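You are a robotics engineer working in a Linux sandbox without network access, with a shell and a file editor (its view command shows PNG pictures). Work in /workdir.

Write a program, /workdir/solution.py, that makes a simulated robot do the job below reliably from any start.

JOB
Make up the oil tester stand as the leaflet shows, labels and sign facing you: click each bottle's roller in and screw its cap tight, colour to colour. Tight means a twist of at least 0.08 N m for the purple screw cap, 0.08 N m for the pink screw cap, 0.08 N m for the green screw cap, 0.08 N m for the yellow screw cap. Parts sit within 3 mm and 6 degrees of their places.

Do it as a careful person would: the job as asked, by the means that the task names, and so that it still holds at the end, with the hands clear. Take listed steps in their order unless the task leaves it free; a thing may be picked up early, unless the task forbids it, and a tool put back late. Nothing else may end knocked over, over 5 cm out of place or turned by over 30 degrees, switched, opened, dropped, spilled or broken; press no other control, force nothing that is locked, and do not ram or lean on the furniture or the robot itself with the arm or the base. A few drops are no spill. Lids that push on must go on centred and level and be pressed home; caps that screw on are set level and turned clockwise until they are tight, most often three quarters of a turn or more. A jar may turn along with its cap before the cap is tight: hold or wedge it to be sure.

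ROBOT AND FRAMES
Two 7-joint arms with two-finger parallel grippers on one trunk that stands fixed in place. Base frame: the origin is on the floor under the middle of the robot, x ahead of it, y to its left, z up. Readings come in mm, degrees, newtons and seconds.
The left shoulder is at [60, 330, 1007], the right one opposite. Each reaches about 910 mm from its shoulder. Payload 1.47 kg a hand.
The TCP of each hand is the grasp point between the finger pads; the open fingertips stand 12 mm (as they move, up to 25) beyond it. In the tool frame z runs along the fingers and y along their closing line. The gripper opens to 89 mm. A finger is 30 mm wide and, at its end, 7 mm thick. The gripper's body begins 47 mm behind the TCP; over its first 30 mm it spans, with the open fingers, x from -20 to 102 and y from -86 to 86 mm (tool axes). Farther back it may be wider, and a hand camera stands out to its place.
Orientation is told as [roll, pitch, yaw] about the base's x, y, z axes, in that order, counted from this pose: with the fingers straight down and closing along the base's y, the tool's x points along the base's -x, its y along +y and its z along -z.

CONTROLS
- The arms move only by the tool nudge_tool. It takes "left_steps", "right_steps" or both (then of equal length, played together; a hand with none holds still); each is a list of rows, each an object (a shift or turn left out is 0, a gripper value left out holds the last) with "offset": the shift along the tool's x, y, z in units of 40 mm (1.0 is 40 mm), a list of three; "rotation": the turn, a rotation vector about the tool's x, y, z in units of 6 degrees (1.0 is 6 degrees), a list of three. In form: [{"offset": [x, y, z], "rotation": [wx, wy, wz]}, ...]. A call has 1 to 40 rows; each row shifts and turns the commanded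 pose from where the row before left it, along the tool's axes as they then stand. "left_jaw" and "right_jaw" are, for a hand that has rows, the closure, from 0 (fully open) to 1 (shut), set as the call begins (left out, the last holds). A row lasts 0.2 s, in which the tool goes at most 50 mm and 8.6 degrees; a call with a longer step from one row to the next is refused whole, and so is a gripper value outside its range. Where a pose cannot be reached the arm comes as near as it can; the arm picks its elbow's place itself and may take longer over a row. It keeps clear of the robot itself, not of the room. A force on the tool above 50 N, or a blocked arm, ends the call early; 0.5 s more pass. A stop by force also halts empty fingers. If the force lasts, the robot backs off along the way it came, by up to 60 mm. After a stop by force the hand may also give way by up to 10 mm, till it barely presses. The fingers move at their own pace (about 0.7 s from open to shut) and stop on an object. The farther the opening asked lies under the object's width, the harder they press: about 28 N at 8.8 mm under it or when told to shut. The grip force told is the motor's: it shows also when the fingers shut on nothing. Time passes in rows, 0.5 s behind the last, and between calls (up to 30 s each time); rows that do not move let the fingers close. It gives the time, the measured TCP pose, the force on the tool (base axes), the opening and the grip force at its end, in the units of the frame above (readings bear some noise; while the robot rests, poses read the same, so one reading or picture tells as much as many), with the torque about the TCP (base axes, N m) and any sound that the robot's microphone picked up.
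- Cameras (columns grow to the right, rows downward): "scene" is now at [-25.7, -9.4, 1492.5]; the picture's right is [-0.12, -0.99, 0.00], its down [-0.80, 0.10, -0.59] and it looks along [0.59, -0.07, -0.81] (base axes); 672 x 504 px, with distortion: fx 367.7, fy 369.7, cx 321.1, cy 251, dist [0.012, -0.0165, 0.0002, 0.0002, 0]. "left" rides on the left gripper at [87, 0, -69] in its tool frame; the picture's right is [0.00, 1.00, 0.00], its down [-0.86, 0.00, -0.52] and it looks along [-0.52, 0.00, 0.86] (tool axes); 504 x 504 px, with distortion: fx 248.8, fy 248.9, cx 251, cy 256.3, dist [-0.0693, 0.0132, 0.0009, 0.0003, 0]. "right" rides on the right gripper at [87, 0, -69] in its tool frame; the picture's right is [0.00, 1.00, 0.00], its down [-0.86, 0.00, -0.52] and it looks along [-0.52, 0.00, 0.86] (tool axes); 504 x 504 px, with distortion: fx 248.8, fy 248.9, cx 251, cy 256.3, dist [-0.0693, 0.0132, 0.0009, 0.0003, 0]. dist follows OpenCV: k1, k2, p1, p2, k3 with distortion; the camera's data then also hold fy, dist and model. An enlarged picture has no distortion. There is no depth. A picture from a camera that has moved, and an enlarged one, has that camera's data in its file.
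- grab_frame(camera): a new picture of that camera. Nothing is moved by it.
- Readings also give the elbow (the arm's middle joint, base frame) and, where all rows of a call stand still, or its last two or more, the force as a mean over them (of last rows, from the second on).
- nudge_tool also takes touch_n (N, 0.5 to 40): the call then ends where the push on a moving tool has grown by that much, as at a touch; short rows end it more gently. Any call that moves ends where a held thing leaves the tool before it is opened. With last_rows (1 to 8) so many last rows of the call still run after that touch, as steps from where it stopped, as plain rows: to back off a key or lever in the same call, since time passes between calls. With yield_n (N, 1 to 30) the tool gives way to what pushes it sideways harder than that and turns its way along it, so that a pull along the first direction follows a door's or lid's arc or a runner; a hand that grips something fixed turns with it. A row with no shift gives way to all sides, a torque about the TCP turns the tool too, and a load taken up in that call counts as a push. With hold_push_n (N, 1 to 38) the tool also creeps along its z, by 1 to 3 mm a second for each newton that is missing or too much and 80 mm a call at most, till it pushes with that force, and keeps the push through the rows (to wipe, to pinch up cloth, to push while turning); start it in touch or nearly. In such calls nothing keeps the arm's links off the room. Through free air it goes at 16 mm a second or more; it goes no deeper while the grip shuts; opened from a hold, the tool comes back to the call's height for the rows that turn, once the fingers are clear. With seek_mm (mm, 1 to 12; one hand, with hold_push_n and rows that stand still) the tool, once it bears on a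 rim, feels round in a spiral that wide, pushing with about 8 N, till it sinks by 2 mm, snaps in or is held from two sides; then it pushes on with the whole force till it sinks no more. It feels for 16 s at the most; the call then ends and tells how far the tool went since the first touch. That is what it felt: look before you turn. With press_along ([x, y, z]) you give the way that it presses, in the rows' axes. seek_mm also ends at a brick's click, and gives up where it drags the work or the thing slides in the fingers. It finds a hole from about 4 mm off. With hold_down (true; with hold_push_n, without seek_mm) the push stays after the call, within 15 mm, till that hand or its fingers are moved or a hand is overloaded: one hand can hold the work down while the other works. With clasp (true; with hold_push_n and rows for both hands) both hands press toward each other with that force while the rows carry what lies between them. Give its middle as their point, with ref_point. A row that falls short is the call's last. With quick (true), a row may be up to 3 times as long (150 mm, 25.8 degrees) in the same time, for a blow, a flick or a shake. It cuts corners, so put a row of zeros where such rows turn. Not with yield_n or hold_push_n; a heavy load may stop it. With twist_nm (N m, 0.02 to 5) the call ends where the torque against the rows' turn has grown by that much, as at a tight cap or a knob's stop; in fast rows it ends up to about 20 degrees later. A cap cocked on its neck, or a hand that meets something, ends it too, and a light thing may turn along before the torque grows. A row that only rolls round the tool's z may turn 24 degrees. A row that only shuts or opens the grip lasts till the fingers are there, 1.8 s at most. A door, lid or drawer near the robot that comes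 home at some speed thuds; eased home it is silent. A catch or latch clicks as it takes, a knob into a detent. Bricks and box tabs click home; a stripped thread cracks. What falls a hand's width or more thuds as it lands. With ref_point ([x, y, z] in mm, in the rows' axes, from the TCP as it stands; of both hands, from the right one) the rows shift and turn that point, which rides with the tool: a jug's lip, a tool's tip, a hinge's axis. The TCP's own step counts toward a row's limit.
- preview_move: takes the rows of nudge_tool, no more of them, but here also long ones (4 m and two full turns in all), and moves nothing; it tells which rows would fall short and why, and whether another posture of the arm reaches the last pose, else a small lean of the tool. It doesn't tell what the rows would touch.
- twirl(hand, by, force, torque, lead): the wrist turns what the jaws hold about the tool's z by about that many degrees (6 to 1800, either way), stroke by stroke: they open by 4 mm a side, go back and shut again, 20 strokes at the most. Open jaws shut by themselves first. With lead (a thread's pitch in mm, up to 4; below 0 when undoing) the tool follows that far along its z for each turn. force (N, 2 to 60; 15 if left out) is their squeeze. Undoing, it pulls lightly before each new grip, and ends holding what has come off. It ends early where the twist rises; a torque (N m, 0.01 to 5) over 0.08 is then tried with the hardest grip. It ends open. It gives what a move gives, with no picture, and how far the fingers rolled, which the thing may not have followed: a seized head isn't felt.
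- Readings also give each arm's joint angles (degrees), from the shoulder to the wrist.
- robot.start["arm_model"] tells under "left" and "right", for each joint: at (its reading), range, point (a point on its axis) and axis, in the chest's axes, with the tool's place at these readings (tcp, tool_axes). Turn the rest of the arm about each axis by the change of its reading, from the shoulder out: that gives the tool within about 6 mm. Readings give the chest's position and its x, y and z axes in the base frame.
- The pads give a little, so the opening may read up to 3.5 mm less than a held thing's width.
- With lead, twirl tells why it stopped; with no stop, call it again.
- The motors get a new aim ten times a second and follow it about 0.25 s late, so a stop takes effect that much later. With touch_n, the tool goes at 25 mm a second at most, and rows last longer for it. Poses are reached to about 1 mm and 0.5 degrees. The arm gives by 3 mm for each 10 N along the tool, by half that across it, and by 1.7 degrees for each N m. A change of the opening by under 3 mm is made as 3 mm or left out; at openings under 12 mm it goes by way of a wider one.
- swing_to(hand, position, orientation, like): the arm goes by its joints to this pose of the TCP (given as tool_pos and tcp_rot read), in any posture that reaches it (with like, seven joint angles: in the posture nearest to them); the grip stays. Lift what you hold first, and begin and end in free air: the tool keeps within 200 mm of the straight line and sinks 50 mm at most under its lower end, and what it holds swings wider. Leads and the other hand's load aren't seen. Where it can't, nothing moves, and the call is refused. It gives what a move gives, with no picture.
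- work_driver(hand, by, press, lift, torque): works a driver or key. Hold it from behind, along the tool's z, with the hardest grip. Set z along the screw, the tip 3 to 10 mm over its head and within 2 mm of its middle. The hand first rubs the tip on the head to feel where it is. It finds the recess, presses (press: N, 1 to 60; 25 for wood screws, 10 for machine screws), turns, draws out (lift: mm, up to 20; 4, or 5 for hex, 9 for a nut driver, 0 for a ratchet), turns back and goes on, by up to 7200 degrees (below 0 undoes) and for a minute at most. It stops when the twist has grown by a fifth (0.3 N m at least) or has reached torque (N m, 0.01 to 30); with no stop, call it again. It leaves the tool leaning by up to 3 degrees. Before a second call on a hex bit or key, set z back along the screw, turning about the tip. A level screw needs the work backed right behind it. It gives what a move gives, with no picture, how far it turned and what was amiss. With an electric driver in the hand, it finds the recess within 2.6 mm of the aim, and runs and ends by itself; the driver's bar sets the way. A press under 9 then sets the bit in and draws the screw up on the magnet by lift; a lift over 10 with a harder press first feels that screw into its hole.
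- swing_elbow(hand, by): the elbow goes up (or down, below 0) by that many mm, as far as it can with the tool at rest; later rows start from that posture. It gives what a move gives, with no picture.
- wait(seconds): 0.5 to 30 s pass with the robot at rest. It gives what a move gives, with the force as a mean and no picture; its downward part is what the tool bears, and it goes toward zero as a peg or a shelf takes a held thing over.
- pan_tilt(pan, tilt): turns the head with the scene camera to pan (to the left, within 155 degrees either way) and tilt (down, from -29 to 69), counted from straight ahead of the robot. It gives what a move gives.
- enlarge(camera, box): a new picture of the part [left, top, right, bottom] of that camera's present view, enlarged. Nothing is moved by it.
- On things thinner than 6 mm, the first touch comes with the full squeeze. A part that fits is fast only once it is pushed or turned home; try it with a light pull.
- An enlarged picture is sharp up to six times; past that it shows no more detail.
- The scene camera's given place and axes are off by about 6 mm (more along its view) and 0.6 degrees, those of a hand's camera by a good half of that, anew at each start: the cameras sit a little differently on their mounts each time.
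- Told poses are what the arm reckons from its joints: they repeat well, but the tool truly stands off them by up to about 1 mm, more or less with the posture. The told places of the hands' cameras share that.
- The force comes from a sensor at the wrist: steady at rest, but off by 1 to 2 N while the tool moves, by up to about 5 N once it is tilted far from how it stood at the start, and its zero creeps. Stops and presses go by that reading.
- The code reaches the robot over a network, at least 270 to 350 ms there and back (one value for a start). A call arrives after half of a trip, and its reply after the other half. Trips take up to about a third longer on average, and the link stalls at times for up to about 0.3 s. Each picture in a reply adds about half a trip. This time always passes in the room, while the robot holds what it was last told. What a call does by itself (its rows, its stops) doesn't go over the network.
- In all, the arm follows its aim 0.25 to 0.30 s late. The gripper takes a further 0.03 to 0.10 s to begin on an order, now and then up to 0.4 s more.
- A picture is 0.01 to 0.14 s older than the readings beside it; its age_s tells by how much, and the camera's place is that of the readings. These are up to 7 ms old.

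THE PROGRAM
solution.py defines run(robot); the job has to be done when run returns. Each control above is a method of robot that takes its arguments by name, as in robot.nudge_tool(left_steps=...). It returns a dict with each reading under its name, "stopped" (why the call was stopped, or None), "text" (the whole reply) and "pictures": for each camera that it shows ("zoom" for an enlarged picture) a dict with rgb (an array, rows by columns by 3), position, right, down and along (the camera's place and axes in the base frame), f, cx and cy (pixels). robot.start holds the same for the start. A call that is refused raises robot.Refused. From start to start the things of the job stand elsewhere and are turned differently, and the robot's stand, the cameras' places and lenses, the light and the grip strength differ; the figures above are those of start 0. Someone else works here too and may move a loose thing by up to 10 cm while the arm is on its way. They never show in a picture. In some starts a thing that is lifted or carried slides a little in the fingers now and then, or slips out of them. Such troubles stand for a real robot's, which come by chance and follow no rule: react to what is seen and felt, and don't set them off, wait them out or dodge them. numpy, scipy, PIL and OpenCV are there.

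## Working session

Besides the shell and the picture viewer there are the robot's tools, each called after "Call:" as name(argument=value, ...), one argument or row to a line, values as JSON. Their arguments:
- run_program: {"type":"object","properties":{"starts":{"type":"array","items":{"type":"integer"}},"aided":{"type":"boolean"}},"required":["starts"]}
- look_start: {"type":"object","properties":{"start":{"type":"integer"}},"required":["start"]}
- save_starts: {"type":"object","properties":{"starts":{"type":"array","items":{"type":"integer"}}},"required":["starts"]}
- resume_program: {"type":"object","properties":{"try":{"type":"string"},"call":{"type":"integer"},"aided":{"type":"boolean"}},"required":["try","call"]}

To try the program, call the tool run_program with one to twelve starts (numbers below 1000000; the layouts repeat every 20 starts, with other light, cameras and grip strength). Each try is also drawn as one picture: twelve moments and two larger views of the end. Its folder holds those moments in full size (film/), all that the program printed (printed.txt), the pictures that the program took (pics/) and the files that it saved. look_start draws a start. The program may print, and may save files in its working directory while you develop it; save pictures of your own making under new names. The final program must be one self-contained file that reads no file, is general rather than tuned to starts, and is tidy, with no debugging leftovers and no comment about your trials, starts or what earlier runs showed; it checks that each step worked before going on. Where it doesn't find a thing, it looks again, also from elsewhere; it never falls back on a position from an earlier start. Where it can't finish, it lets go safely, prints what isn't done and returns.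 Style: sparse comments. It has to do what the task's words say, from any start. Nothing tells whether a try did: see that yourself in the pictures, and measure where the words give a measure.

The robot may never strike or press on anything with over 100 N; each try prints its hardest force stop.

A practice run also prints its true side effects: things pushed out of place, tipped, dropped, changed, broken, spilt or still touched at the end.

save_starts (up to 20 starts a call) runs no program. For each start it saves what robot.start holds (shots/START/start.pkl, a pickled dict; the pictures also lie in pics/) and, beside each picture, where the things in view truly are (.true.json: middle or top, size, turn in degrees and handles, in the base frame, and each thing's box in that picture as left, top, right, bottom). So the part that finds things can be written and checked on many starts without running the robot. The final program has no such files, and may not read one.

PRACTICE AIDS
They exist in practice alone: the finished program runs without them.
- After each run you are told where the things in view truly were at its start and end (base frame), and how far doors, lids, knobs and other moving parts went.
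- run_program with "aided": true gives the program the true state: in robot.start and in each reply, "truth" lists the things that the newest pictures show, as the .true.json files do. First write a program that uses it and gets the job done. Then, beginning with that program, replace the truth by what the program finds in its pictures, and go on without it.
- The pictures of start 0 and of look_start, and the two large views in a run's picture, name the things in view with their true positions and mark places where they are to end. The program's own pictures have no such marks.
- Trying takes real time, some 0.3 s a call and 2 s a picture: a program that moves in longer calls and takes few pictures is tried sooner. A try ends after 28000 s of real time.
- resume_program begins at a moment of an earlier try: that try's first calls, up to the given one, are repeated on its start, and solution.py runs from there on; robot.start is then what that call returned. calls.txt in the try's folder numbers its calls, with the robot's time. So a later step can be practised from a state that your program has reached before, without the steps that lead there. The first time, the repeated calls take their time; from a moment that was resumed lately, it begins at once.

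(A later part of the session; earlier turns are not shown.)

Call:
run_program(
  starts=[0,2,3,8],
  aided=true,
)

```text
start 0: the program ran to its end; ended at 1602 s after 726 calls; force stops 0; side effects: none; picture: runs/033_start0/film.png
truly, at the start (base frame, mm): calm blend bottle middle [732.0, -200.0, 787.0], turned -76.0 degrees; love blend bottle middle [735.0, -275.0, 787.0], turned -112.0 degrees; luck blend bottle middle [732.0, 220.0, 787.0], turned -99.0 degrees; joy blend bottle middle [735.0, 295.0, 787.0], turned -63.0 degrees; oil sign middle [809.0, 255.0, 813.0], turned -90.0 degrees; scent strip holder middle [802.0, -235.0, 788.0], turned 0.0 degrees; purple roller middle [602.0, 225.0, 764.0], turned 0.0 degrees; purple screw cap middle [665.0, -270.0, 766.0], turned 0.0 degrees; pink roller middle [602.0, -260.0, 764.0], turned 0.0 degrees; pink screw cap middle [665.0, 220.0, 766.0], turned 0.0 degrees; green roller middle [602.0, -205.0, 764.0], turned 0.0 degrees; green screw cap middle [665.0, 290.0, 766.0], turned 0.0 degrees; yellow roller middle [602.0, 280.0, 764.0], turned 0.0 degrees; yellow screw cap middle [665.0, -200.0, 766.0], turned 0.0 degrees; door middle [0.0, -672.0, 999.0], turned to 0.0 degrees (shut 0.0, open 100.0)
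truly, at the end (base frame, mm): calm blend bottle middle [722.0, 123.0, 797.0], turned -93.0 degrees; love blend bottle middle [722.0, 65.0, 797.0], turned -93.0 degrees; luck blend bottle middle [722.0, 7.0, 797.0], turned -92.0 degrees; joy blend bottle middle [722.0, -51.0, 797.0], turned -92.0 degrees; oil sign middle [778.0, 36.0, 825.0], turned -90.0 degrees; scent strip holder middle [735.0, -111.0, 804.0], turned 75.0 degrees; purple roller middle [722.0, 123.0, 839.0], turned -35.0 degrees; purple screw cap middle [722.0, 123.0, 839.0], turned 77.0 degrees; pink roller middle [722.0, 65.0, 839.0], turned 29.0 degrees; pink screw cap middle [722.0, 65.0, 839.0], turned 126.0 degrees; green roller middle [722.0, 7.0, 839.0], turned 25.0 degrees; green screw cap middle [722.0, 7.0, 839.0], turned 32.0 degrees; yellow roller middle [722.0, -51.0, 839.0], turned -32.0 degrees; yellow screw cap middle [722.0, -51.0, 839.0], turned 81.0 degrees; moon t-shirt middle [785.0, 531.0, 775.0], its own corners (two of the hem, then the upper outer ends) [[810.0, 471.0, 741.0], [763.0, 522.0, 741.0], [797.0, 635.0, 742.0], [825.0, 555.0, 741.0]], the middle of its top edge [806.0, 547.0, 817.0], 17% lying open; oil work board middle [703.0, 9.0, 753.0], turned -90.0 degrees
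truly, parts that move: door turns from 0 (shut) to 100 (open) degrees: 0 at the start, 0 to 0 on the way, 0 at the end
[pink-cap p73: the grip missed] [sign p100: the grip missed]  end t1602 calls 726 pics 107 real 928

start 2: the program ran to its end; ended at 1474 s after 673 calls; force stops 0; side effects: none; picture: runs/033_start2/film.png
truly, at the start (base frame, mm): calm blend bottle middle [732.0, -200.0, 787.0], turned -76.0 degrees; love blend bottle middle [735.0, -275.0, 787.0], turned -112.0 degrees; luck blend bottle middle [732.0, 220.0, 787.0], turned -99.0 degrees; joy blend bottle middle [735.0, 295.0, 787.0], turned -63.0 degrees; oil sign middle [809.0, 255.0, 813.0], turned -90.0 degrees; scent strip holder middle [802.0, -235.0, 788.0], turned 0.0 degrees; purple roller middle [602.0, 225.0, 764.0], turned 0.0 degrees; purple screw cap middle [665.0, -270.0, 766.0], turned 0.0 degrees; pink roller middle [602.0, -260.0, 764.0], turned 0.0 degrees; pink screw cap middle [665.0, 220.0, 766.0], turned 0.0 degrees; green roller middle [602.0, -205.0, 764.0], turned 0.0 degrees; green screw cap middle [665.0, 290.0, 766.0], turned 0.0 degrees; yellow roller middle [602.0, 280.0, 764.0], turned 0.0 degrees; yellow screw cap middle [665.0, -200.0, 766.0], turned 0.0 degrees
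truly, at the end (base frame, mm): calm blend bottle middle [718.0, 125.0, 797.0], turned -93.0 degrees; love blend bottle middle [718.0, 67.0, 797.0], turned -93.0 degrees; luck blend bottle middle [718.0, 9.0, 797.0], turned -92.0 degrees; joy blend bottle middle [717.0, -49.0, 797.0], turned -92.0 degrees; oil sign middle [774.0, 38.0, 825.0], turned -90.0 degrees; scent strip holder middle [729.0, -109.0, 804.0], turned 75.0 degrees; purple roller middle [718.0, 125.0, 839.0], turned -20.0 degrees; purple screw cap middle [718.0, 125.0, 839.0], turned 77.0 degrees; pink screw cap middle [718.0, 67.0, 839.0], turned 36.0 degrees; green screw cap middle [718.0, 9.0, 839.0], turned 32.0 degrees; yellow roller middle [717.0, -49.0, 839.0], turned -32.0 degrees; yellow screw cap middle [717.0, -49.0, 839.0], turned 81.0 degrees; moon t-shirt middle [785.0, 531.0, 775.0], its own corners (two of the hem, then the upper outer ends) [[810.0, 471.0, 741.0], [763.0, 522.0, 741.0], [797.0, 635.0, 742.0], [825.0, 555.0, 741.0]], the middle of its top edge [806.0, 547.0, 817.0], 17% lying open; oil work board middle [702.0, 10.0, 753.0], turned -90.0 degrees; tester stand middle [736.0, 10.0, 764.0], turned -90.0 degrees
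 end t1473 calls 673 pics 100 real 868

start 3: the program ran to its end; ended at 1510 s after 729 calls; force stops 0; side effects: none; picture: runs/033_start3/film.png
truly, at the start (base frame, mm): calm blend bottle middle [732.0, -200.0, 787.0], turned -76.0 degrees; love blend bottle middle [735.0, -275.0, 787.0], turned -112.0 degrees; luck blend bottle middle [732.0, 220.0, 787.0], turned -99.0 degrees; joy blend bottle middle [735.0, 295.0, 787.0], turned -63.0 degrees; oil sign middle [809.0, 255.0, 813.0], turned -90.0 degrees; scent strip holder middle [802.0, -235.0, 788.0], turned 0.0 degrees; purple roller middle [602.0, 225.0, 764.0], turned 0.0 degrees; purple screw cap middle [665.0, -270.0, 766.0], turned 0.0 degrees; pink roller middle [602.0, -260.0, 764.0], turned 0.0 degrees; pink screw cap middle [665.0, 220.0, 766.0], turned 0.0 degrees; green roller middle [602.0, -205.0, 764.0], turned 0.0 degrees; green screw cap middle [665.0, 290.0, 766.0], turned 0.0 degrees; yellow roller middle [602.0, 280.0, 764.0], turned 0.0 degrees; yellow screw cap middle [665.0, -200.0, 766.0], turned 0.0 degrees; oil work board middle [702.0, 10.0, 753.0], turned -90.0 degrees; tester stand middle [737.0, 10.0, 764.0], turned -90.0 degrees
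truly, at the end (base frame, mm): calm blend bottle middle [718.0, 124.0, 797.0], turned -92.0 degrees; love blend bottle middle [718.0, 66.0, 797.0], turned -92.0 degrees; luck blend bottle middle [718.0, 8.0, 797.0], turned -92.0 degrees; joy blend bottle middle [718.0, -50.0, 797.0], turned -92.0 degrees; oil sign middle [775.0, 37.0, 825.0], turned -89.0 degrees; scent strip holder middle [730.0, -108.0, 804.0], turned 75.0 degrees; purple roller middle [718.0, 124.0, 839.0], turned -20.0 degrees; purple screw cap middle [718.0, 124.0, 839.0], turned 78.0 degrees; pink screw cap middle [718.0, 66.0, 839.0], turned 36.0 degrees; green roller middle [718.0, 8.0, 839.0], turned 25.0 degrees; green screw cap middle [718.0, 8.0, 839.0], turned 32.0 degrees; yellow roller middle [718.0, -50.0, 839.0], turned -32.0 degrees; yellow screw cap middle [718.0, -50.0, 839.0], turned 81.0 degrees; moon t-shirt middle [785.0, 531.0, 775.0], its own corners (two of the hem, then the upper outer ends) [[810.0, 471.0, 741.0], [763.0, 522.0, 741.0], [797.0, 635.0, 742.0], [825.0, 555.0, 741.0]], the middle of its top edge [806.0, 547.0, 817.0], 17% lying open; oil work board middle [702.0, 10.0, 753.0], turned -90.0 degrees; tester stand middle [736.0, 9.0, 764.0], turned -90.0 degrees
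[sign p104: it leans in its slot]  end t1510 calls 729 pics 108 real 857

start 8: the program ran to its end; ended at 1643 s after 803 calls; force stops 0; side effects: none; picture: runs/033_start8/film.png
truly, at the start (base frame, mm): calm blend bottle middle [732.0, -200.0, 787.0], turned -76.0 degrees; love blend bottle middle [735.0, -275.0, 787.0], turned -112.0 degrees; luck blend bottle middle [732.0, 220.0, 787.0], turned -99.0 degrees; joy blend bottle middle [735.0, 295.0, 787.0], turned -63.0 degrees; oil sign middle [809.0, 255.0, 813.0], turned -90.0 degrees; scent strip holder middle [802.0, -235.0, 788.0], turned 0.0 degrees; purple roller middle [602.0, 225.0, 764.0], turned 0.0 degrees; purple screw cap middle [665.0, -270.0, 766.0], turned 0.0 degrees; pink roller middle [602.0, -260.0, 764.0], turned 0.0 degrees; pink screw cap middle [665.0, 220.0, 766.0], turned 0.0 degrees; green roller middle [602.0, -205.0, 764.0], turned 0.0 degrees; green screw cap middle [665.0, 290.0, 766.0], turned 0.0 degrees; yellow roller middle [602.0, 280.0, 764.0], turned 0.0 degrees; yellow screw cap middle [665.0, -200.0, 766.0], turned 0.0 degrees; door middle [0.0, -672.0, 999.0], turned to 0.0 degrees (shut 0.0, open 100.0)
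truly, at the end (base frame, mm): calm blend bottle middle [722.0, 123.0, 797.0], turned -93.0 degrees; love blend bottle middle [722.0, 65.0, 797.0], turned -93.0 degrees; luck blend bottle middle [722.0, 7.0, 797.0], turned -93.0 degrees; joy blend bottle middle [721.0, -51.0, 797.0], turned -92.0 degrees; oil sign middle [778.0, 36.0, 825.0], turned -90.0 degrees; scent strip holder middle [736.0, -111.0, 804.0], turned 75.0 degrees; purple roller middle [722.0, 123.0, 839.0], turned -20.0 degrees; purple screw cap middle [722.0, 123.0, 839.0], turned 77.0 degrees; pink roller middle [722.0, 65.0, 839.0], turned 28.0 degrees; pink screw cap middle [722.0, 65.0, 839.0], turned 36.0 degrees; green roller middle [722.0, 7.0, 839.0], turned 24.0 degrees; green screw cap middle [722.0, 7.0, 839.0], turned 32.0 degrees; yellow roller middle [721.0, -51.0, 839.0], turned -32.0 degrees; yellow screw cap middle [721.0, -51.0, 839.0], turned 81.0 degrees; moon t-shirt middle [785.0, 531.0, 775.0], its own corners (two of the hem, then the upper outer ends) [[810.0, 471.0, 741.0], [763.0, 522.0, 741.0], [797.0, 635.0, 742.0], [825.0, 555.0, 741.0]], the middle of its top edge [806.0, 547.0, 817.0], 17% lying open; oil work board middle [703.0, 9.0, 753.0], turned -90.0 degrees
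truly, parts that move: door turns from 0 (shut) to 100 (open) degrees: 0 at the start, 0 to 0 on the way, 0 at the end
[green-bottle p50: it won't go in]  end t1643 calls 803 pics 122 real 974
```

```bash
cd /workdir && ls && ls -d */ | head -50 && wc -l src/*.py
```

```text
__pycache__
build.sh
dev
mont.py
pics
runs
shots
show.py
solution.py
src
start0
__pycache__/
dev/
pics/
runs/
shots/
src/
start0/
  102 src/1_geometry.py
  142 src/2_pictures.py
   81 src/3_calib.py
  219 src/4_parts.py
  203 src/5_arm.py
  670 src/6_job.py
 1417 total
```

```bash
cd /workdir && cat src/6_job.py
```

```text
# ---------------------------------------------------------------- the job

BOTTLES, ROLLERS, CAPS = ({colour: Part(kind, colour) for colour in COLOURS} for kind in (BOTTLE, ROLLER, CAP))
STRIP_HOLDER, OIL_SIGN = Part(HOLDER, "yellow"), Part(SIGN, "yellow")
LEAFLET_ORDER = [*BOTTLES.values(), *ROLLERS.values(), *CAPS.values(), STRIP_HOLDER, OIL_SIGN]
SEARCH_ORDER = [*BOTTLES.values(), STRIP_HOLDER, OIL_SIGN, *CAPS.values(), *ROLLERS.values()]

# Camera places for a look over the left half of the table, from the stand; a second set looks from elsewhere.
LOOKOUTS = (((-144, 150, 270), (-144, 310, 270)), ((-190, 40, 290), (-60, 200, 290), (-120, 380, 290)))
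MAX_STRETCH = 634
ATTEMPTS = 12


@dataclass(frozen=True)
class Grip:
    """How a standing part is held and set in."""
    height: float       # of the ref point over the part's foot
    ref: tuple
    opening: float
    tilts: tuple        # in order of preference
    lead_in: float      # from where it first may touch down to where it rests
    touch: float


GRIPS = {
    BOTTLE: Grip(48, (0, 0, 12), 40, (31, 23, 39, 15), 20, 10),
    ROLLER: Grip(18.5, (-6, 0, 20), 24, tuple(range(15, 41, 2)), 7, 3),
    CAP: Grip(24, (0, 0, 12), 36, tuple(range(15, 45, 2)), 20, 3),
    HOLDER: Grip(40, (0, 0, 14), 48, (35, 41, 29, 47), 14, 8),
}
LYING_GRIPS = {BOTTLE: (40, 30, 48, 20), CAP: (17, 24, 10), HOLDER: (30, 20, 38)}
RAISING_GRIPS = {BOTTLE: 45, CAP: 20, HOLDER: 33}


@dataclass(frozen=True)
class Plan:
    """One carry: a part is gripped at this height along its axis and ends with its foot at the spot."""
    arm: Arm
    height: float
    ref: tuple
    opening: float
    pick: tuple
    place: tuple
    spot: np.ndarray
    cost: float

    def tools(self, pose):
        """The tool poses at both ends, for a part that starts at this pose."""
        start, end = lean(*self.pick), lean(*self.place)
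        axis = end @ start.T @ pose.R[:, 2]
        return (Pose(pose(self.height * UP) - start @ self.ref, start),
                Pose(self.spot + self.height * axis - end @ self.ref, end))


def stroke(tilt):
    """Half the turn of one screwing stroke."""
    return 60 if tilt < 20 else 45


def place_on_stand(part):
    """Where the part's foot ends, in the stand's frame."""
    if part.kind in (HOLDER, SIGN):
        return HOLE if part.kind is HOLDER else SLOT
    return SOCKET[part.colour] + {BOTTLE: 0, ROLLER: 68, CAP: 63}[part.kind] * UP


class Job:
    def __init__(self, robot):
        self.robot = robot
        self.arms = [Arm(robot, "left"), Arm(robot, "right")]
        self.stand = None
        self.loose = {}         # part -> pose where it was last seen
        self.delivered = set()  # brought to their places, whatever came of it
        self.secured = set()    # felt to be seated, clicked or tight
        self.placed = set()     # also seen to be so
        self.turned = Counter()
        self.fixtures = []      # points of the racks that the parts come in
        self.carried = None
        self.held = None        # the carried part's pose in the tool frame
        self.origin = None      # its pose when it was picked up

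    # ------------------------------------------------------------ room and paths

    @property
    def board(self):
        return self.stand.p[2] - STAND_HEIGHT

    @property
    def filled(self):
        return [colour for colour, bottle in BOTTLES.items() if bottle in self.delivered]

    def obstacles(self, but=None):
        bodies = [pose(part.kind.body) for part, pose in self.loose.items() if part != but]
        bodies += [self.stand(place_on_stand(part) + part.kind.body) for part in self.delivered if part != but]
        return np.vstack([self.stand(STAND_BODY), *self.fixtures, *bodies])

    def use(self, arm, ref=(0, 0, 0)):
        for other in self.arms:
            if other is not arm:
                other.park()
        arm.ref = vec(*ref)

    def travel(self, arm, point, angles, part=None, **options):
        """Go up, across and down, high enough for the hand and what it carries to clear all on the way."""
        start, angles, obstacles = arm.point, np.r_[angles, 0][:3], self.obstacles(but=part)
        obstacles = obstacles[obstacles[:, 2] > self.board + 5]
        bodies = [(hand_points(max(arm.width, options.get("width", 0))), 30, 16)]
        if self.held:
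            bodies.append((self.held(part.kind.body), 18, 14))
        level = min(start[2], point[2])
        for share in np.linspace(0, 1, 6 + int(norm(point - start) / 20)):
            R = lean(*(arm.angles + share * (angles - arm.angles)))
            tool = Pose((start + share * (point - start)) * (1, 1, 0) - R @ arm.ref, R)
            for points, radius, gap in bodies:
                points = tool(points)
                below = np.where(cdist(points[:, :2], obstacles[:, :2]) < radius, obstacles[:, 2], self.board).max(1)
                level = max(level, gap + np.max(below - points[:, 2]))
        arm.move((np.r_[start[:2], max(level, start[2])], None), (None, None),
                 (np.r_[point[:2], max(level, point[2])], angles), (None, None), (point, None), **options)

    # ------------------------------------------------------------ looking

    def look_down(self, arm, camera):
        self.use(arm, arm.mount.p)
        self.travel(arm, camera, (0, CAMERA_DOWN), width=FULL_WIDTH)
        return arm.picture((72, 0, 432, 360))

    def sight_stand(self):
        """A first idea of the stand's place, from the head."""
        for pan, tilt, box in ((0, 45, (186, 140, 486, 365)), (0, 45, (96, 72, 576, 432)),
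                               (20, 45, (156, 117, 516, 387)), (-20, 45, (156, 117, 516, 387))):
            self.robot.pan_tilt(pan=pan, tilt=tilt)
            self.stand = find_stand(View(self.robot.enlarge(camera="scene", box=list(box))["pictures"]["zoom"]))
            if self.stand:
                return
        raise Setback("the stand isn't to be seen")

    def measure_stand(self, arm, level=None):
        for offset in ((-100, 50, 255), (-80, 0, 300), (-150, 0, 300)):
            view = self.look_down(arm, self.stand.p + vec(*offset) * (1, arm.side, 1))
            stand = find_stand(view, level, self.filled)
            if stand:
                self.stand = stand
                arm.balance = arm.balance * white_balance(view, stand)
                return
        raise Setback("the stand isn't to be seen")

    def prepare(self):
        for arm in self.arms:
            arm.move((vec(430, 300 * arm.side, 1060), None))
        for arm in self.arms:
            arm.unfold()
        self.sight_stand()
        levels = []
        for arm in self.arms:
            for offset in ((-97, 20, 110), (-70, 0, 125), (-130, 60, 110)):
                self.use(arm)
                self.travel(arm, self.stand.p + vec(*offset) * (1, arm.side, 1), (0, CAMERA_DOWN))
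                if arm.calibrate():
                    break
            else:
                raise Setback(f"the {arm.hand} camera can't make out its fingers")
            self.measure_stand(arm)
            levels.append(self.stand.p[2])
            self.stand.p[2] = np.mean(levels)
            self.survey(arm, LOOKOUTS[0])
        for part, pose in self.loose.items():
            if part.kind is ROLLER:
                self.fixtures.append(pose.p + block((-18, 18), (-18, 18), (2, 8), 6))
                self.fixtures += [(pose.p + other.p) / 2 + block((-18, 18), (-6, 6), (2, 8), 6)
                                  for mate, other in self.loose.items() if mate.kind is ROLLER and norm(pose.p - other.p) < 70]
            if part.kind is SIGN:
                self.fixtures.append(pose(block((-10, 10), (-68, 68), (4, 16), 7)))

    def survey(self, arm, lookouts):
        """Find the loose parts on this arm's half of the table; gives the pictures and the parts found."""
        arm.park()
        views = [self.look_down(arm, self.stand.p + vec(*offset) * (1, arm.side, 1)) for offset in lookouts]
        stand, share = fit_stand(views[0], self.stand, 0, self.filled)
        if share > 0.55:
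            self.stand = stand
        else:
            self.measure_stand(arm, self.stand.p[2])
        for view in views:
            view.explain(self.stand(STAND_BODY))
            for part in self.delivered:
                view.explain(self.stand(place_on_stand(part) + part.kind.body))
        ground = self.stand.p + grid(np.arange(-220, 170, 5), np.arange(-30, 450, 5) * arm.side, [-STAND_HEIGHT])
        found = []
        for part in SEARCH_ORDER:
            pose, score = (None, 0) if part in self.delivered else search(views, part, ground, self.loose.get(part))
            if score > 0.62:
                self.loose[part] = pose = self.on_level(views, part, pose)
                found.append(part)
                for view in views:
                    view.explain(pose(part.kind.body))
        return views, found

    def on_level(self, views, part, pose):
        """The pose on the board, or on the table beside it if that fits better."""
        middle = pose(part.kind.middle * UP)
        ray = middle - np.mean([view.eye.p for view in views], 0)
        lower, score = polish(views, part, pose.shifted(-BOARD_HEIGHT * ray / ray[2]))
        return lower if score > likeness(views, part, pose.p[None], pose.R[None])[0] + 0.01 else pose

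    def locate(self, part):
        side = self.loose[part].p[1] - self.stand.p[1] if part in self.loose else 1
        for lookouts in LOOKOUTS:
            for arm in sorted(self.arms, key=lambda a: -a.side * side):
                views, found = self.survey(arm, lookouts)
                if part in found:
                    pose = self.loose[part]
                    if part.kind is BOTTLE and is_upright(pose):
                        self.loose[part] = self.find_label(arm, part, pose, views)
                    if part.kind is CAP and not is_upright(pose):
                        self.loose[part] = self.find_opening(arm, pose)
                    return self.loose[part]
        self.loose.pop(part, None)
        raise Setback("it isn't to be seen")

    def find_label(self, arm, part, pose, views):
        """Look at a bottle from more sides till it is plain which way its label faces."""
        more = []
        for offset in ((-140, 0, 290), (0, 150, 290), (0, -150, 290)):
            rays = np.array([view.eye.p - pose(40 * UP) for view in views + more])
            if np.max(-rays @ pose.R[:, 0] / norm(rays)) > 0.3:
                break
            more.append(self.look_down(arm, pose.p + offset))
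            pose = max((polish(more, part, Pose(pose.p, pose.R @ turn("z", 90 * k)), (2, 1)) for k in range(4)),
                       key=lambda f: f[1])[0]
        return pose

    def find_opening(self, arm, pose):
        """A lying cap's pose with its foot at the end that is dark, being open."""
        flipped = pose @ Pose(33.5 * UP, turn("x", 180))
        brightness = []
        for end in (pose, flipped):
            self.look_down(arm, end(-170 * UP) + 260 * UP)
            view = arm.look(end.p, 50)
            face, flank = (sample(view.rgb, view.project(p)).mean() for p in (end(ring(4, 0)), end(17 * UP) + ring(4, 11)))
            brightness.append(face / flank)
        return pose if brightness[0] < brightness[1] else flipped

    # ------------------------------------------------------------ planning a carry

    def choose(self, part, plans):
        """The cheapest plan that is in reach and has room at both ends."""
        pose, obstacles = self.loose[part], self.obstacles(but=part)
        ground = pose(part.kind.body)[:, 2].min() - part.kind.rest
        best, best_gap = None, 0.5
        for plan in sorted(plans, key=lambda p: p.cost):
            start, end = plan.tools(pose)
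            if all(plan.arm.stretch(t) < MAX_STRETCH and plan.arm.stretch(t.shifted(50 * UP)) < MAX_STRETCH + 8 for t in (start, end)):
                gap = min(clearance(start, plan.opening, obstacles, ground), clearance(end, plan.opening, obstacles, self.board))
                if gap > 3:
                    return plan
                if gap > best_gap:
                    best, best_gap = plan, gap
        return best

    def pick_yaws(self, part, pose):
        if part.kind is BOTTLE:
            return [yaw for yaw in wrap(pose.yaw + np.arange(4) * 90) if abs(yaw) < 110]
        return steps(90, 15)

    def plans_to_stand(self, part, pose):
        grip, spot = GRIPS[part.kind], self.stand(place_on_stand(part))
        for arm, (rank, tilt), yaw in product(self.arms, enumerate(grip.tilts), self.pick_yaws(part, pose)):
            outward = bearing(spot - arm.shoulder)
            ends = {BOTTLE: [self.stand.yaw] if abs(wrap(yaw - pose.yaw)) < 1 else [],
                    ROLLER: [outward],
                    CAP: [outward + stroke(tilt)],
                    HOLDER: [self.stand.yaw - arm.side * a for a in (75, 60, 45, 0)]}[part.kind]
            for k, end in enumerate(ends):
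                cost = 10 * rank + 15 * k + abs(yaw) / 3 + 500 * (arm.side * (pose.p - self.stand.p)[1] < -100)
                yield Plan(arm, grip.height, grip.ref, grip.opening, (yaw, tilt), (end, tilt), spot, cost)

    def free_spots(self, part, arm):
        """Places on the board in front of the stand, with a cost for being crowded."""
        others = self.obstacles(but=part)
        for y in (90, 50, 10, 125, -40):
            spot = self.stand(vec(-122, y * arm.side, -STAND_HEIGHT))
            room = norm((others - spot)[:, :2]).min()
            if room > 45:
                yield spot, abs(y - 90) / 4 + 5 * max(0, 62 - room)

    def plans_aside(self, part, pose):
        """Carry a standing part to a free spot, a bottle with its label turned toward the robot."""
        grip = GRIPS[part.kind]
        for arm, tilt, yaw in product(self.arms, (15, 31, 43), self.pick_yaws(part, pose)):
            wanted = wrap(yaw - pose.yaw) if part.kind is BOTTLE else 0
            for (spot, cost), end in product(self.free_spots(part, arm), {0, wanted, np.clip(wanted, -90, 90)}):
                cost += 3 * abs(wanted - end) + abs(yaw) / 3 + tilt + 500 * (arm.side * (pose.p - self.stand.p)[1] < -100)
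                if abs(end) < 110:
                    yield Plan(arm, grip.height, grip.ref, grip.opening, (yaw, tilt), (end, tilt), spot, cost)

    def plans_for_lying(self, part, pose):
        """Stand a lying part up; failing that, lay it where and how that can be done."""
        kind, top = part.kind, bearing(pose.R[:, 2])

        def ref(tilt):
            deepest = kind.width / 2 - 2.5 - 15 * np.sin(np.radians(abs(tilt)))
            return 0, 0, fingertip(kind.width) - deepest / np.cos(np.radians(tilt))

        for arm in self.arms:
            inward = -90 * arm.side
            for spot, cost in self.free_spots(part, arm):
                cost += 500 * (arm.side * (pose.p - self.stand.p)[1] < -100)
                if abs(wrap(top - inward)) < 40:
                    yield Plan(arm, RAISING_GRIPS[kind], ref(-30), kind.width + 16, (top, -30), (inward, 60), spot, cost)
< truncated lines 313-352 >
...The ref point and angles that bring the carried part to this pose."""
        tool = goal @ self.held.inverse()
        return tool(arm.ref), angles_of(tool.R)

    def check_hold(self, arm, part):
        """Follow a standing part that has slid in the fingers; true if it has."""
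        view = arm.look(arm.reached, 35)
        view.eye = arm.mount @ arm.correction
        before, seen = self.held, follow_slide(view, part, self.held, arm.ref, -UP @ arm.tool.R)
        if not seen:
            raise Setback("it doesn't sit right in the fingers")
        self.held = seen
        return norm(seen.p - before.p) > 3

    def let_go(self, arm, opening):
        arm.set_width(opening)
        self.held = None

    def set_down(self, arm, part, goal, opening):
        """Lower the carried part by touch to about this pose and leave it there."""
        point, angles = self.aim(arm, goal)
        self.travel(arm, point + 24 * UP, angles, part, step=25)
        arm.settle(point + 24 * UP)
        arm.lower(45, 3, 3)
        self.let_go(arm, opening)
        self.delivered.discard(part)
        self.loose[part] = goal
        arm.rise(60)

    def rearrange(self, part):
        """Bring a part, or else a neighbour that is in its way, to where it is easier to grip."""
        middles = {other: pose(other.kind.middle * UP) for other, pose in self.loose.items()}
        for other in sorted(middles, key=lambda p: norm(middles[p] - middles[part])):
            if other.kind in LYING_GRIPS and norm(middles[other] - middles[part]) < 130:
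                pose = self.loose[part] if other == part else self.locate(other)
                plan = self.choose(other, (self.plans_aside if is_upright(pose) else self.plans_for_lying)(other, pose))
                if plan:
                    plan = self.take(other, plan)
                    self.set_down(plan.arm, other, plan.tools(self.origin)[1] @ self.held, plan.opening)
                    return
        raise Setback("it lies where it can't be gripped")

    def seat(self, arm, part, goal, lead_in, touch, step):
        """Lower the carried part along its axis till it rests at the goal, trying beside it if it stops high."""
        axis, height = goal.R[:, 2], lead_in + 6
        self.delivered.add(part)
        self.loose.pop(part, None)
        for dx, dy in ((0, 0), (0, 0), *ring(1.3, 0, 6)[:, :2], *ring(2.8, 0, 8)[:, :2]):
            point, angles = self.aim(arm, goal.shifted((dx, dy, 0)))
            start = point + height * axis
            arm.move((np.r_[start[:2], max(start[2], arm.point[2])], angles), (start, None), step=10)
            arm.settle(start)
            if not arm.lower(height + touch + 14, step, touch, axis):
                raise Setback("it found no seat")
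            height = (arm.reached - point) @ axis + 1.5
            if height < 4.5:
                return
            arm.push((arm.point + 1.5 * axis, None))
            # A cap may have caught the thread, and then would lift its bottle.
            if part.kind is CAP and height < 12:
                continue
            if part.kind is not SIGN and self.check_hold(arm, part):
                arm.rise(lead_in, step=5)
                height = lead_in + 6
        if part.kind is CAP:
            self.held = None
        else:
            arm.rise(lead_in, step=5)
        raise Setback("it won't go in")

    # ------------------------------------------------------------ the steps

    def fit(self, part):
        """Take a bottle, roller, cap or the holder to its place; false if it only could be rearranged."""
        if part in self.delivered and self.resume(part):
            return True
        pose = self.locate(part)
        plan = self.choose(part, self.plans_to_stand(part, pose)) if is_upright(pose) else None
        if not plan:
            self.rearrange(part)
            return False
        plan = self.take(part, plan)
        arm, grip = plan.arm, GRIPS[part.kind]
        goal = plan.tools(self.origin)[1] @ self.held
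        proud = {ROLLER: 1.2, CAP: 6}.get(part.kind, 0) * UP
        arm.rise(16, step=6)

        hover = goal.p + proud + (grip.lead_in + grip.height + 28) * UP
        back = max(32, norm(arm.under_camera(hover, plan.place) - hover))
        self.travel(arm, hover - back * heading(plan.place[0]), plan.place, part, step=25)
        self.check_hold(arm, part)
        foot = self.sight_place(arm, part)
        self.seat(arm, part, Pose(foot + proud, goal.R), grip.lead_in, grip.touch, 1.5 if part.kind is ROLLER else 2.5)
        self.secure(arm, part)
        if not self.inspect(arm, part, Pose(foot, goal.R), plan.place):
            raise Setback("it isn't in its place")
        return True

    def resume(self, part):
        """Finish a part that an earlier attempt left or lost at its place; false if it isn't there."""
        self.loose[part] = pose = self.stand @ Pose(place_on_stand(part))
        plan = self.choose(part, [replace(plan, pick=plan.place) for plan in self.plans_to_stand(part, pose)])
        there = plan and self.inspect(plan.arm, part, pose, plan.place)
        if there and part.kind in (ROLLER, CAP) and part not in self.secured:
            self.take(part, plan)
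            self.held = None
            self.secure(plan.arm, part)
        del self.loose[part]
        if not there:
            self.forget(part)
        return there

    def forget(self, part):
        for record in (self.delivered, self.secured, self.placed):
            record.discard(part)
        self.turned[part] = 0

    def sight_place(self, arm, part):
        """Where the part's foot is to end, measured from the hand's present pose."""
        foot = self.stand(place_on_stand(part))
        if part.kind in (BOTTLE, HOLDER):
            stand, share = fit_stand(arm.look(np.r_[foot[:2], self.stand.p[2]], 110), self.stand, 1, self.filled)
            if share < 0.35:
                raise Setback("the stand has moved")
            return np.r_[stand(place_on_stand(part))[:2], foot[2]]
        bottle, pose = BOTTLES[part.colour], self.stand @ Pose(SOCKET[part.colour])
        view = arm.look(pose(60 * UP), 35)
        pose = pinpoint(view, bottle, pose, 4)
        if not pose:
            self.placed.discard(bottle)
            raise Setback("its bottle has moved")
        return np.r_[pose.p[:2], foot[2]]

    def secure(self, arm, part):
        if part.kind is ROLLER:
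            self.click(arm)
        if part.kind is CAP:
            self.screw(arm, part)
        self.secured.add(part)
        self.let_go(arm, 28 if part.kind is ROLLER else GRIPS[part.kind].opening - 2)

    def click(self, arm):
        """Press a roller home; the arm gives, so the aim goes well past it and comes back."""
        contact = arm.point
        for force in (18, 22, 26):
            if "snap" not in arm.heard:
                arm.push((contact - (force + 7) * UP - 3 * heading(arm.angles[0]), None), step=1.5, touch_n=force)
                arm.push((contact - UP, None), step=5, rest=1)
        if "snap" not in arm.heard:
            raise Setback("it didn't click")

    def screw(self, arm, part):
        """Turn a cap in strokes till it stands a firm twist twice running."""
        point, (yaw, tilt, _) = arm.point, arm.angles
        sweep, held_firm = 2 * stroke(tilt), False
        self.held = None
        while self.turned[part] < 1300:
            arm.push((point - 2.5 * UP, None), step=1)
            end = point - (2.5 + sweep / 120) * UP, (yaw - sweep, tilt)
            stopped = self.turned[part] > 600 or held_firm or arm.push(end, swing=6, twist_nm=0.08)
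            stopped = stopped and arm.push(end, swing=1.5, twist_nm=0.18)
            gained = yaw - arm.angles[0]
            self.turned[part] += gained
            if stopped and held_firm and gained < 20:
                if self.turned[part] < 500:
                    break
                return
            held_firm = stopped
            point = point - gained / 120 * UP * (self.turned[part] < 760)
            arm.push((point, None))
            arm.set_width(32)
            arm.push((None, (yaw, tilt)), swing=8)
            arm.set_width(0)
        raise Setback("it doesn't screw down")

    def inspect(self, arm, part, pose, angles):
        """See from above whether the part sits in its place."""
        self.use(arm, GRIPS[part.kind].ref)
        over = np.r_[pose.p[:2], self.stand.p[2] + 126]
        if arm.point[2] < over[2] - 5:
            arm.rise(over[2] - arm.point[2])
        self.travel(arm, arm.under_camera(over, angles), angles, width=70)
        view = arm.look(pose(part.kind.middle * UP), 50)
        seen = pinpoint(view, part, pose)
        return bool(seen) and is_there(view, part, seen) and norm(seen.p - pose.p) < 3.5

    def face_sign(self, arm, guesses):
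        """The sign's pose from a picture taken in front of it."""
        self.use(arm, arm.mount.p)
        self.travel(arm, guesses[0]((-170, 0, 270)), (guesses[0].yaw, 60), width=FULL_WIDTH)
        view = arm.look(guesses[0](75 * UP), 85)
        return fit_sign(view, guesses, vec(2, 2, 1, 1, 3, 2))

    def put_up_sign(self, part):
        if part in self.delivered:
            self.straighten_sign(part, self.arms[0])
            return True
        pose = self.locate(part)
        arm, helper = self.arms if pose.p[1] > self.stand.p[1] else self.arms[::-1]
        pose = self.face_sign(arm, [pose @ Pose(R=turn("y", tip)) for tip in (0, -2, 2, -4, 4)])
        if not pose:
            raise Setback("it has moved")

        # It stands too far off to be gripped upright, so the hand banks toward the robot.
        grip = vec(0, -35 * arm.side, 121)
        self.use(arm, (0, 0, 25))
        point = pose(grip - (3, 0, 0))
        for bank in range(5, 13):
            angles = pose.yaw - 90 * arm.side, 45, bank * arm.side
            tool = Pose(point - lean(*angles) @ arm.ref, lean(*angles))
            if arm.stretch(tool) < MAX_STRETCH:
                break
        self.travel(arm, point + 35 * UP, angles, part, width=20)
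        arm.settle(point + 35 * UP)
        if arm.lower(35, 5, 6):
            raise Setback("the fingers met something")
        R = turn("z", pose.yaw) @ turn("y", -bank)
        self.close_on(arm, part, Pose(point - R @ grip, R), tool.inverse() @ Pose(point - R @ grip, R))
        arm.push((arm.point + (-3, 0, 25), None), step=3)
        arm.move((arm.point + (-20, 0, 35), (angles[0], 45, 5 * arm.side)))

        goal = self.stand @ Pose(SLOT + (0.7, 0, 0), turn("y", -5))
        self.travel(arm, *self.aim(arm, goal.shifted(48 * UP)), part, step=25)
        self.check_sign_hold(arm, helper)
        arm.ref = self.held.p
        self.seat(arm, part, goal, 16, 3, 2)
        self.let_go(arm, 20)
        arm.rise(50)
        self.straighten_sign(part, arm)
        return True

    def check_sign_hold(self, arm, helper):
        """Measure the carried sign against the stand with the other hand's camera."""
        helper.ref = np.zeros(3)
        helper.move((self.stand((-177, -140 * arm.side, 131)), (self.stand.yaw + 35 * arm.side, 55)), width=FULL_WIDTH)
        view = helper.look(self.stand(SLOT + 85 * UP), 120)
        helper.park()
        stand, share = fit_stand(view, self.stand, 1, self.filled)
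        stand = stand if share > 0.3 else self.stand
        expected = stand @ self.stand.inverse() @ arm.tool @ self.held
        pivot = Pose(expected.inverse()(arm.reached))
        guesses = [expected.shifted(-drop * UP) @ pivot @ Pose(R=turn("x", roll)) @ pivot.inverse()
                   for drop, roll in product(range(0, 16, 3), steps(6, 2))]
        seen = fit_sign(view, guesses, vec(1.5, 3, 3, 2, 1, 0.5))
        if not seen:
            raise Setback("it doesn't sit right in the fingers")
        self.held = arm.tool.inverse() @ self.stand @ stand.inverse() @ seen

    def straighten_sign(self, part, arm):
        """The slot has play: grip the sign by its near end and set it upright till it stays so."""
        bank = 1.1
        for allowed in (2.2, 2.3, 2.4, 2.6, 2.8):
            upright = self.stand @ Pose(SLOT)
            pose = self.face_sign(arm, [upright @ Pose(R=turn("y", tip)) for tip in (0, -2, 2, -4, 4, -5.5, 5.5)])
            if not pose:
                self.forget(part)
                raise Setback("it isn't in its slot")
            miss = upright.inverse()(pose(62.5 * UP)) - 62.5 * UP
            if norm(miss[:2]) < allowed:
                return
            bank += 0.4 * (miss[0] > 0)
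            self.use(arm, (0, 0, 25))
            point = upright((-120 * np.radians(bank), 47 * arm.side, 120))
            self.travel(arm, point + 35 * UP, (self.stand.yaw - 90 * arm.side, 55, bank * arm.side), part, width=34)
            arm.settle(point + 35 * UP)
            if arm.lower(35, 5, 6):
                raise Setback("the fingers met something")
            arm.set_width(0)
            arm.push((arm.point + 4 * UP, None), (arm.point + (-2.5, -miss[1], 4), None), step=1)
            arm.lower(12, 1, 3)
            arm.set_width(24)
            arm.rise(50)
        raise Setback("it leans in its slot")

    # ------------------------------------------------------------ the whole

    def back_out(self):
        """Put back what is still held, open the hand and draw it clear."""
        for arm in self.arms:
            if norm(arm.tcp - arm.home) > 5:
                with suppress(Setback):
                    if self.held and arm.width > 1.0:
                        self.set_down(arm, self.carried, self.origin, arm.width + 14)
                with suppress(Setback):
                    self.let_go(arm, arm.width + 12 if arm.width < 40 else arm.width)
                    arm.park()

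    def is_due(self, part):
        before = {ROLLER: BOTTLES, CAP: ROLLERS}.get(part.kind)
        return part not in self.placed and (not before or {before[part.colour], BOTTLES[part.colour]} <= self.delivered)

    def attempt(self, part):
        for arm in self.arms:
            arm.heard = ""
        if (self.put_up_sign if part.kind is SIGN else self.fit)(part):
            self.placed.add(part)

    def run(self):
        try:
            self.prepare()
        except Setback as setback:
            print(f"Nothing is done: {setback}.")
            return
        attempts, setbacks = Counter(), {}
        while part := next((p for p in LEAFLET_ORDER if self.is_due(p) and attempts[p] < ATTEMPTS), None):
            attempts[part] += 1
            try:
                self.attempt(part)
            except Setback as setback:
                setbacks[part] = setback
                self.back_out()
        self.back_out()
        for part in LEAFLET_ORDER:
            if part not in self.placed:
                print(f"Not done: the {part}; {setbacks.get(part, 'it could not be begun')}.")


def run(robot):
    Job(robot).run()
```

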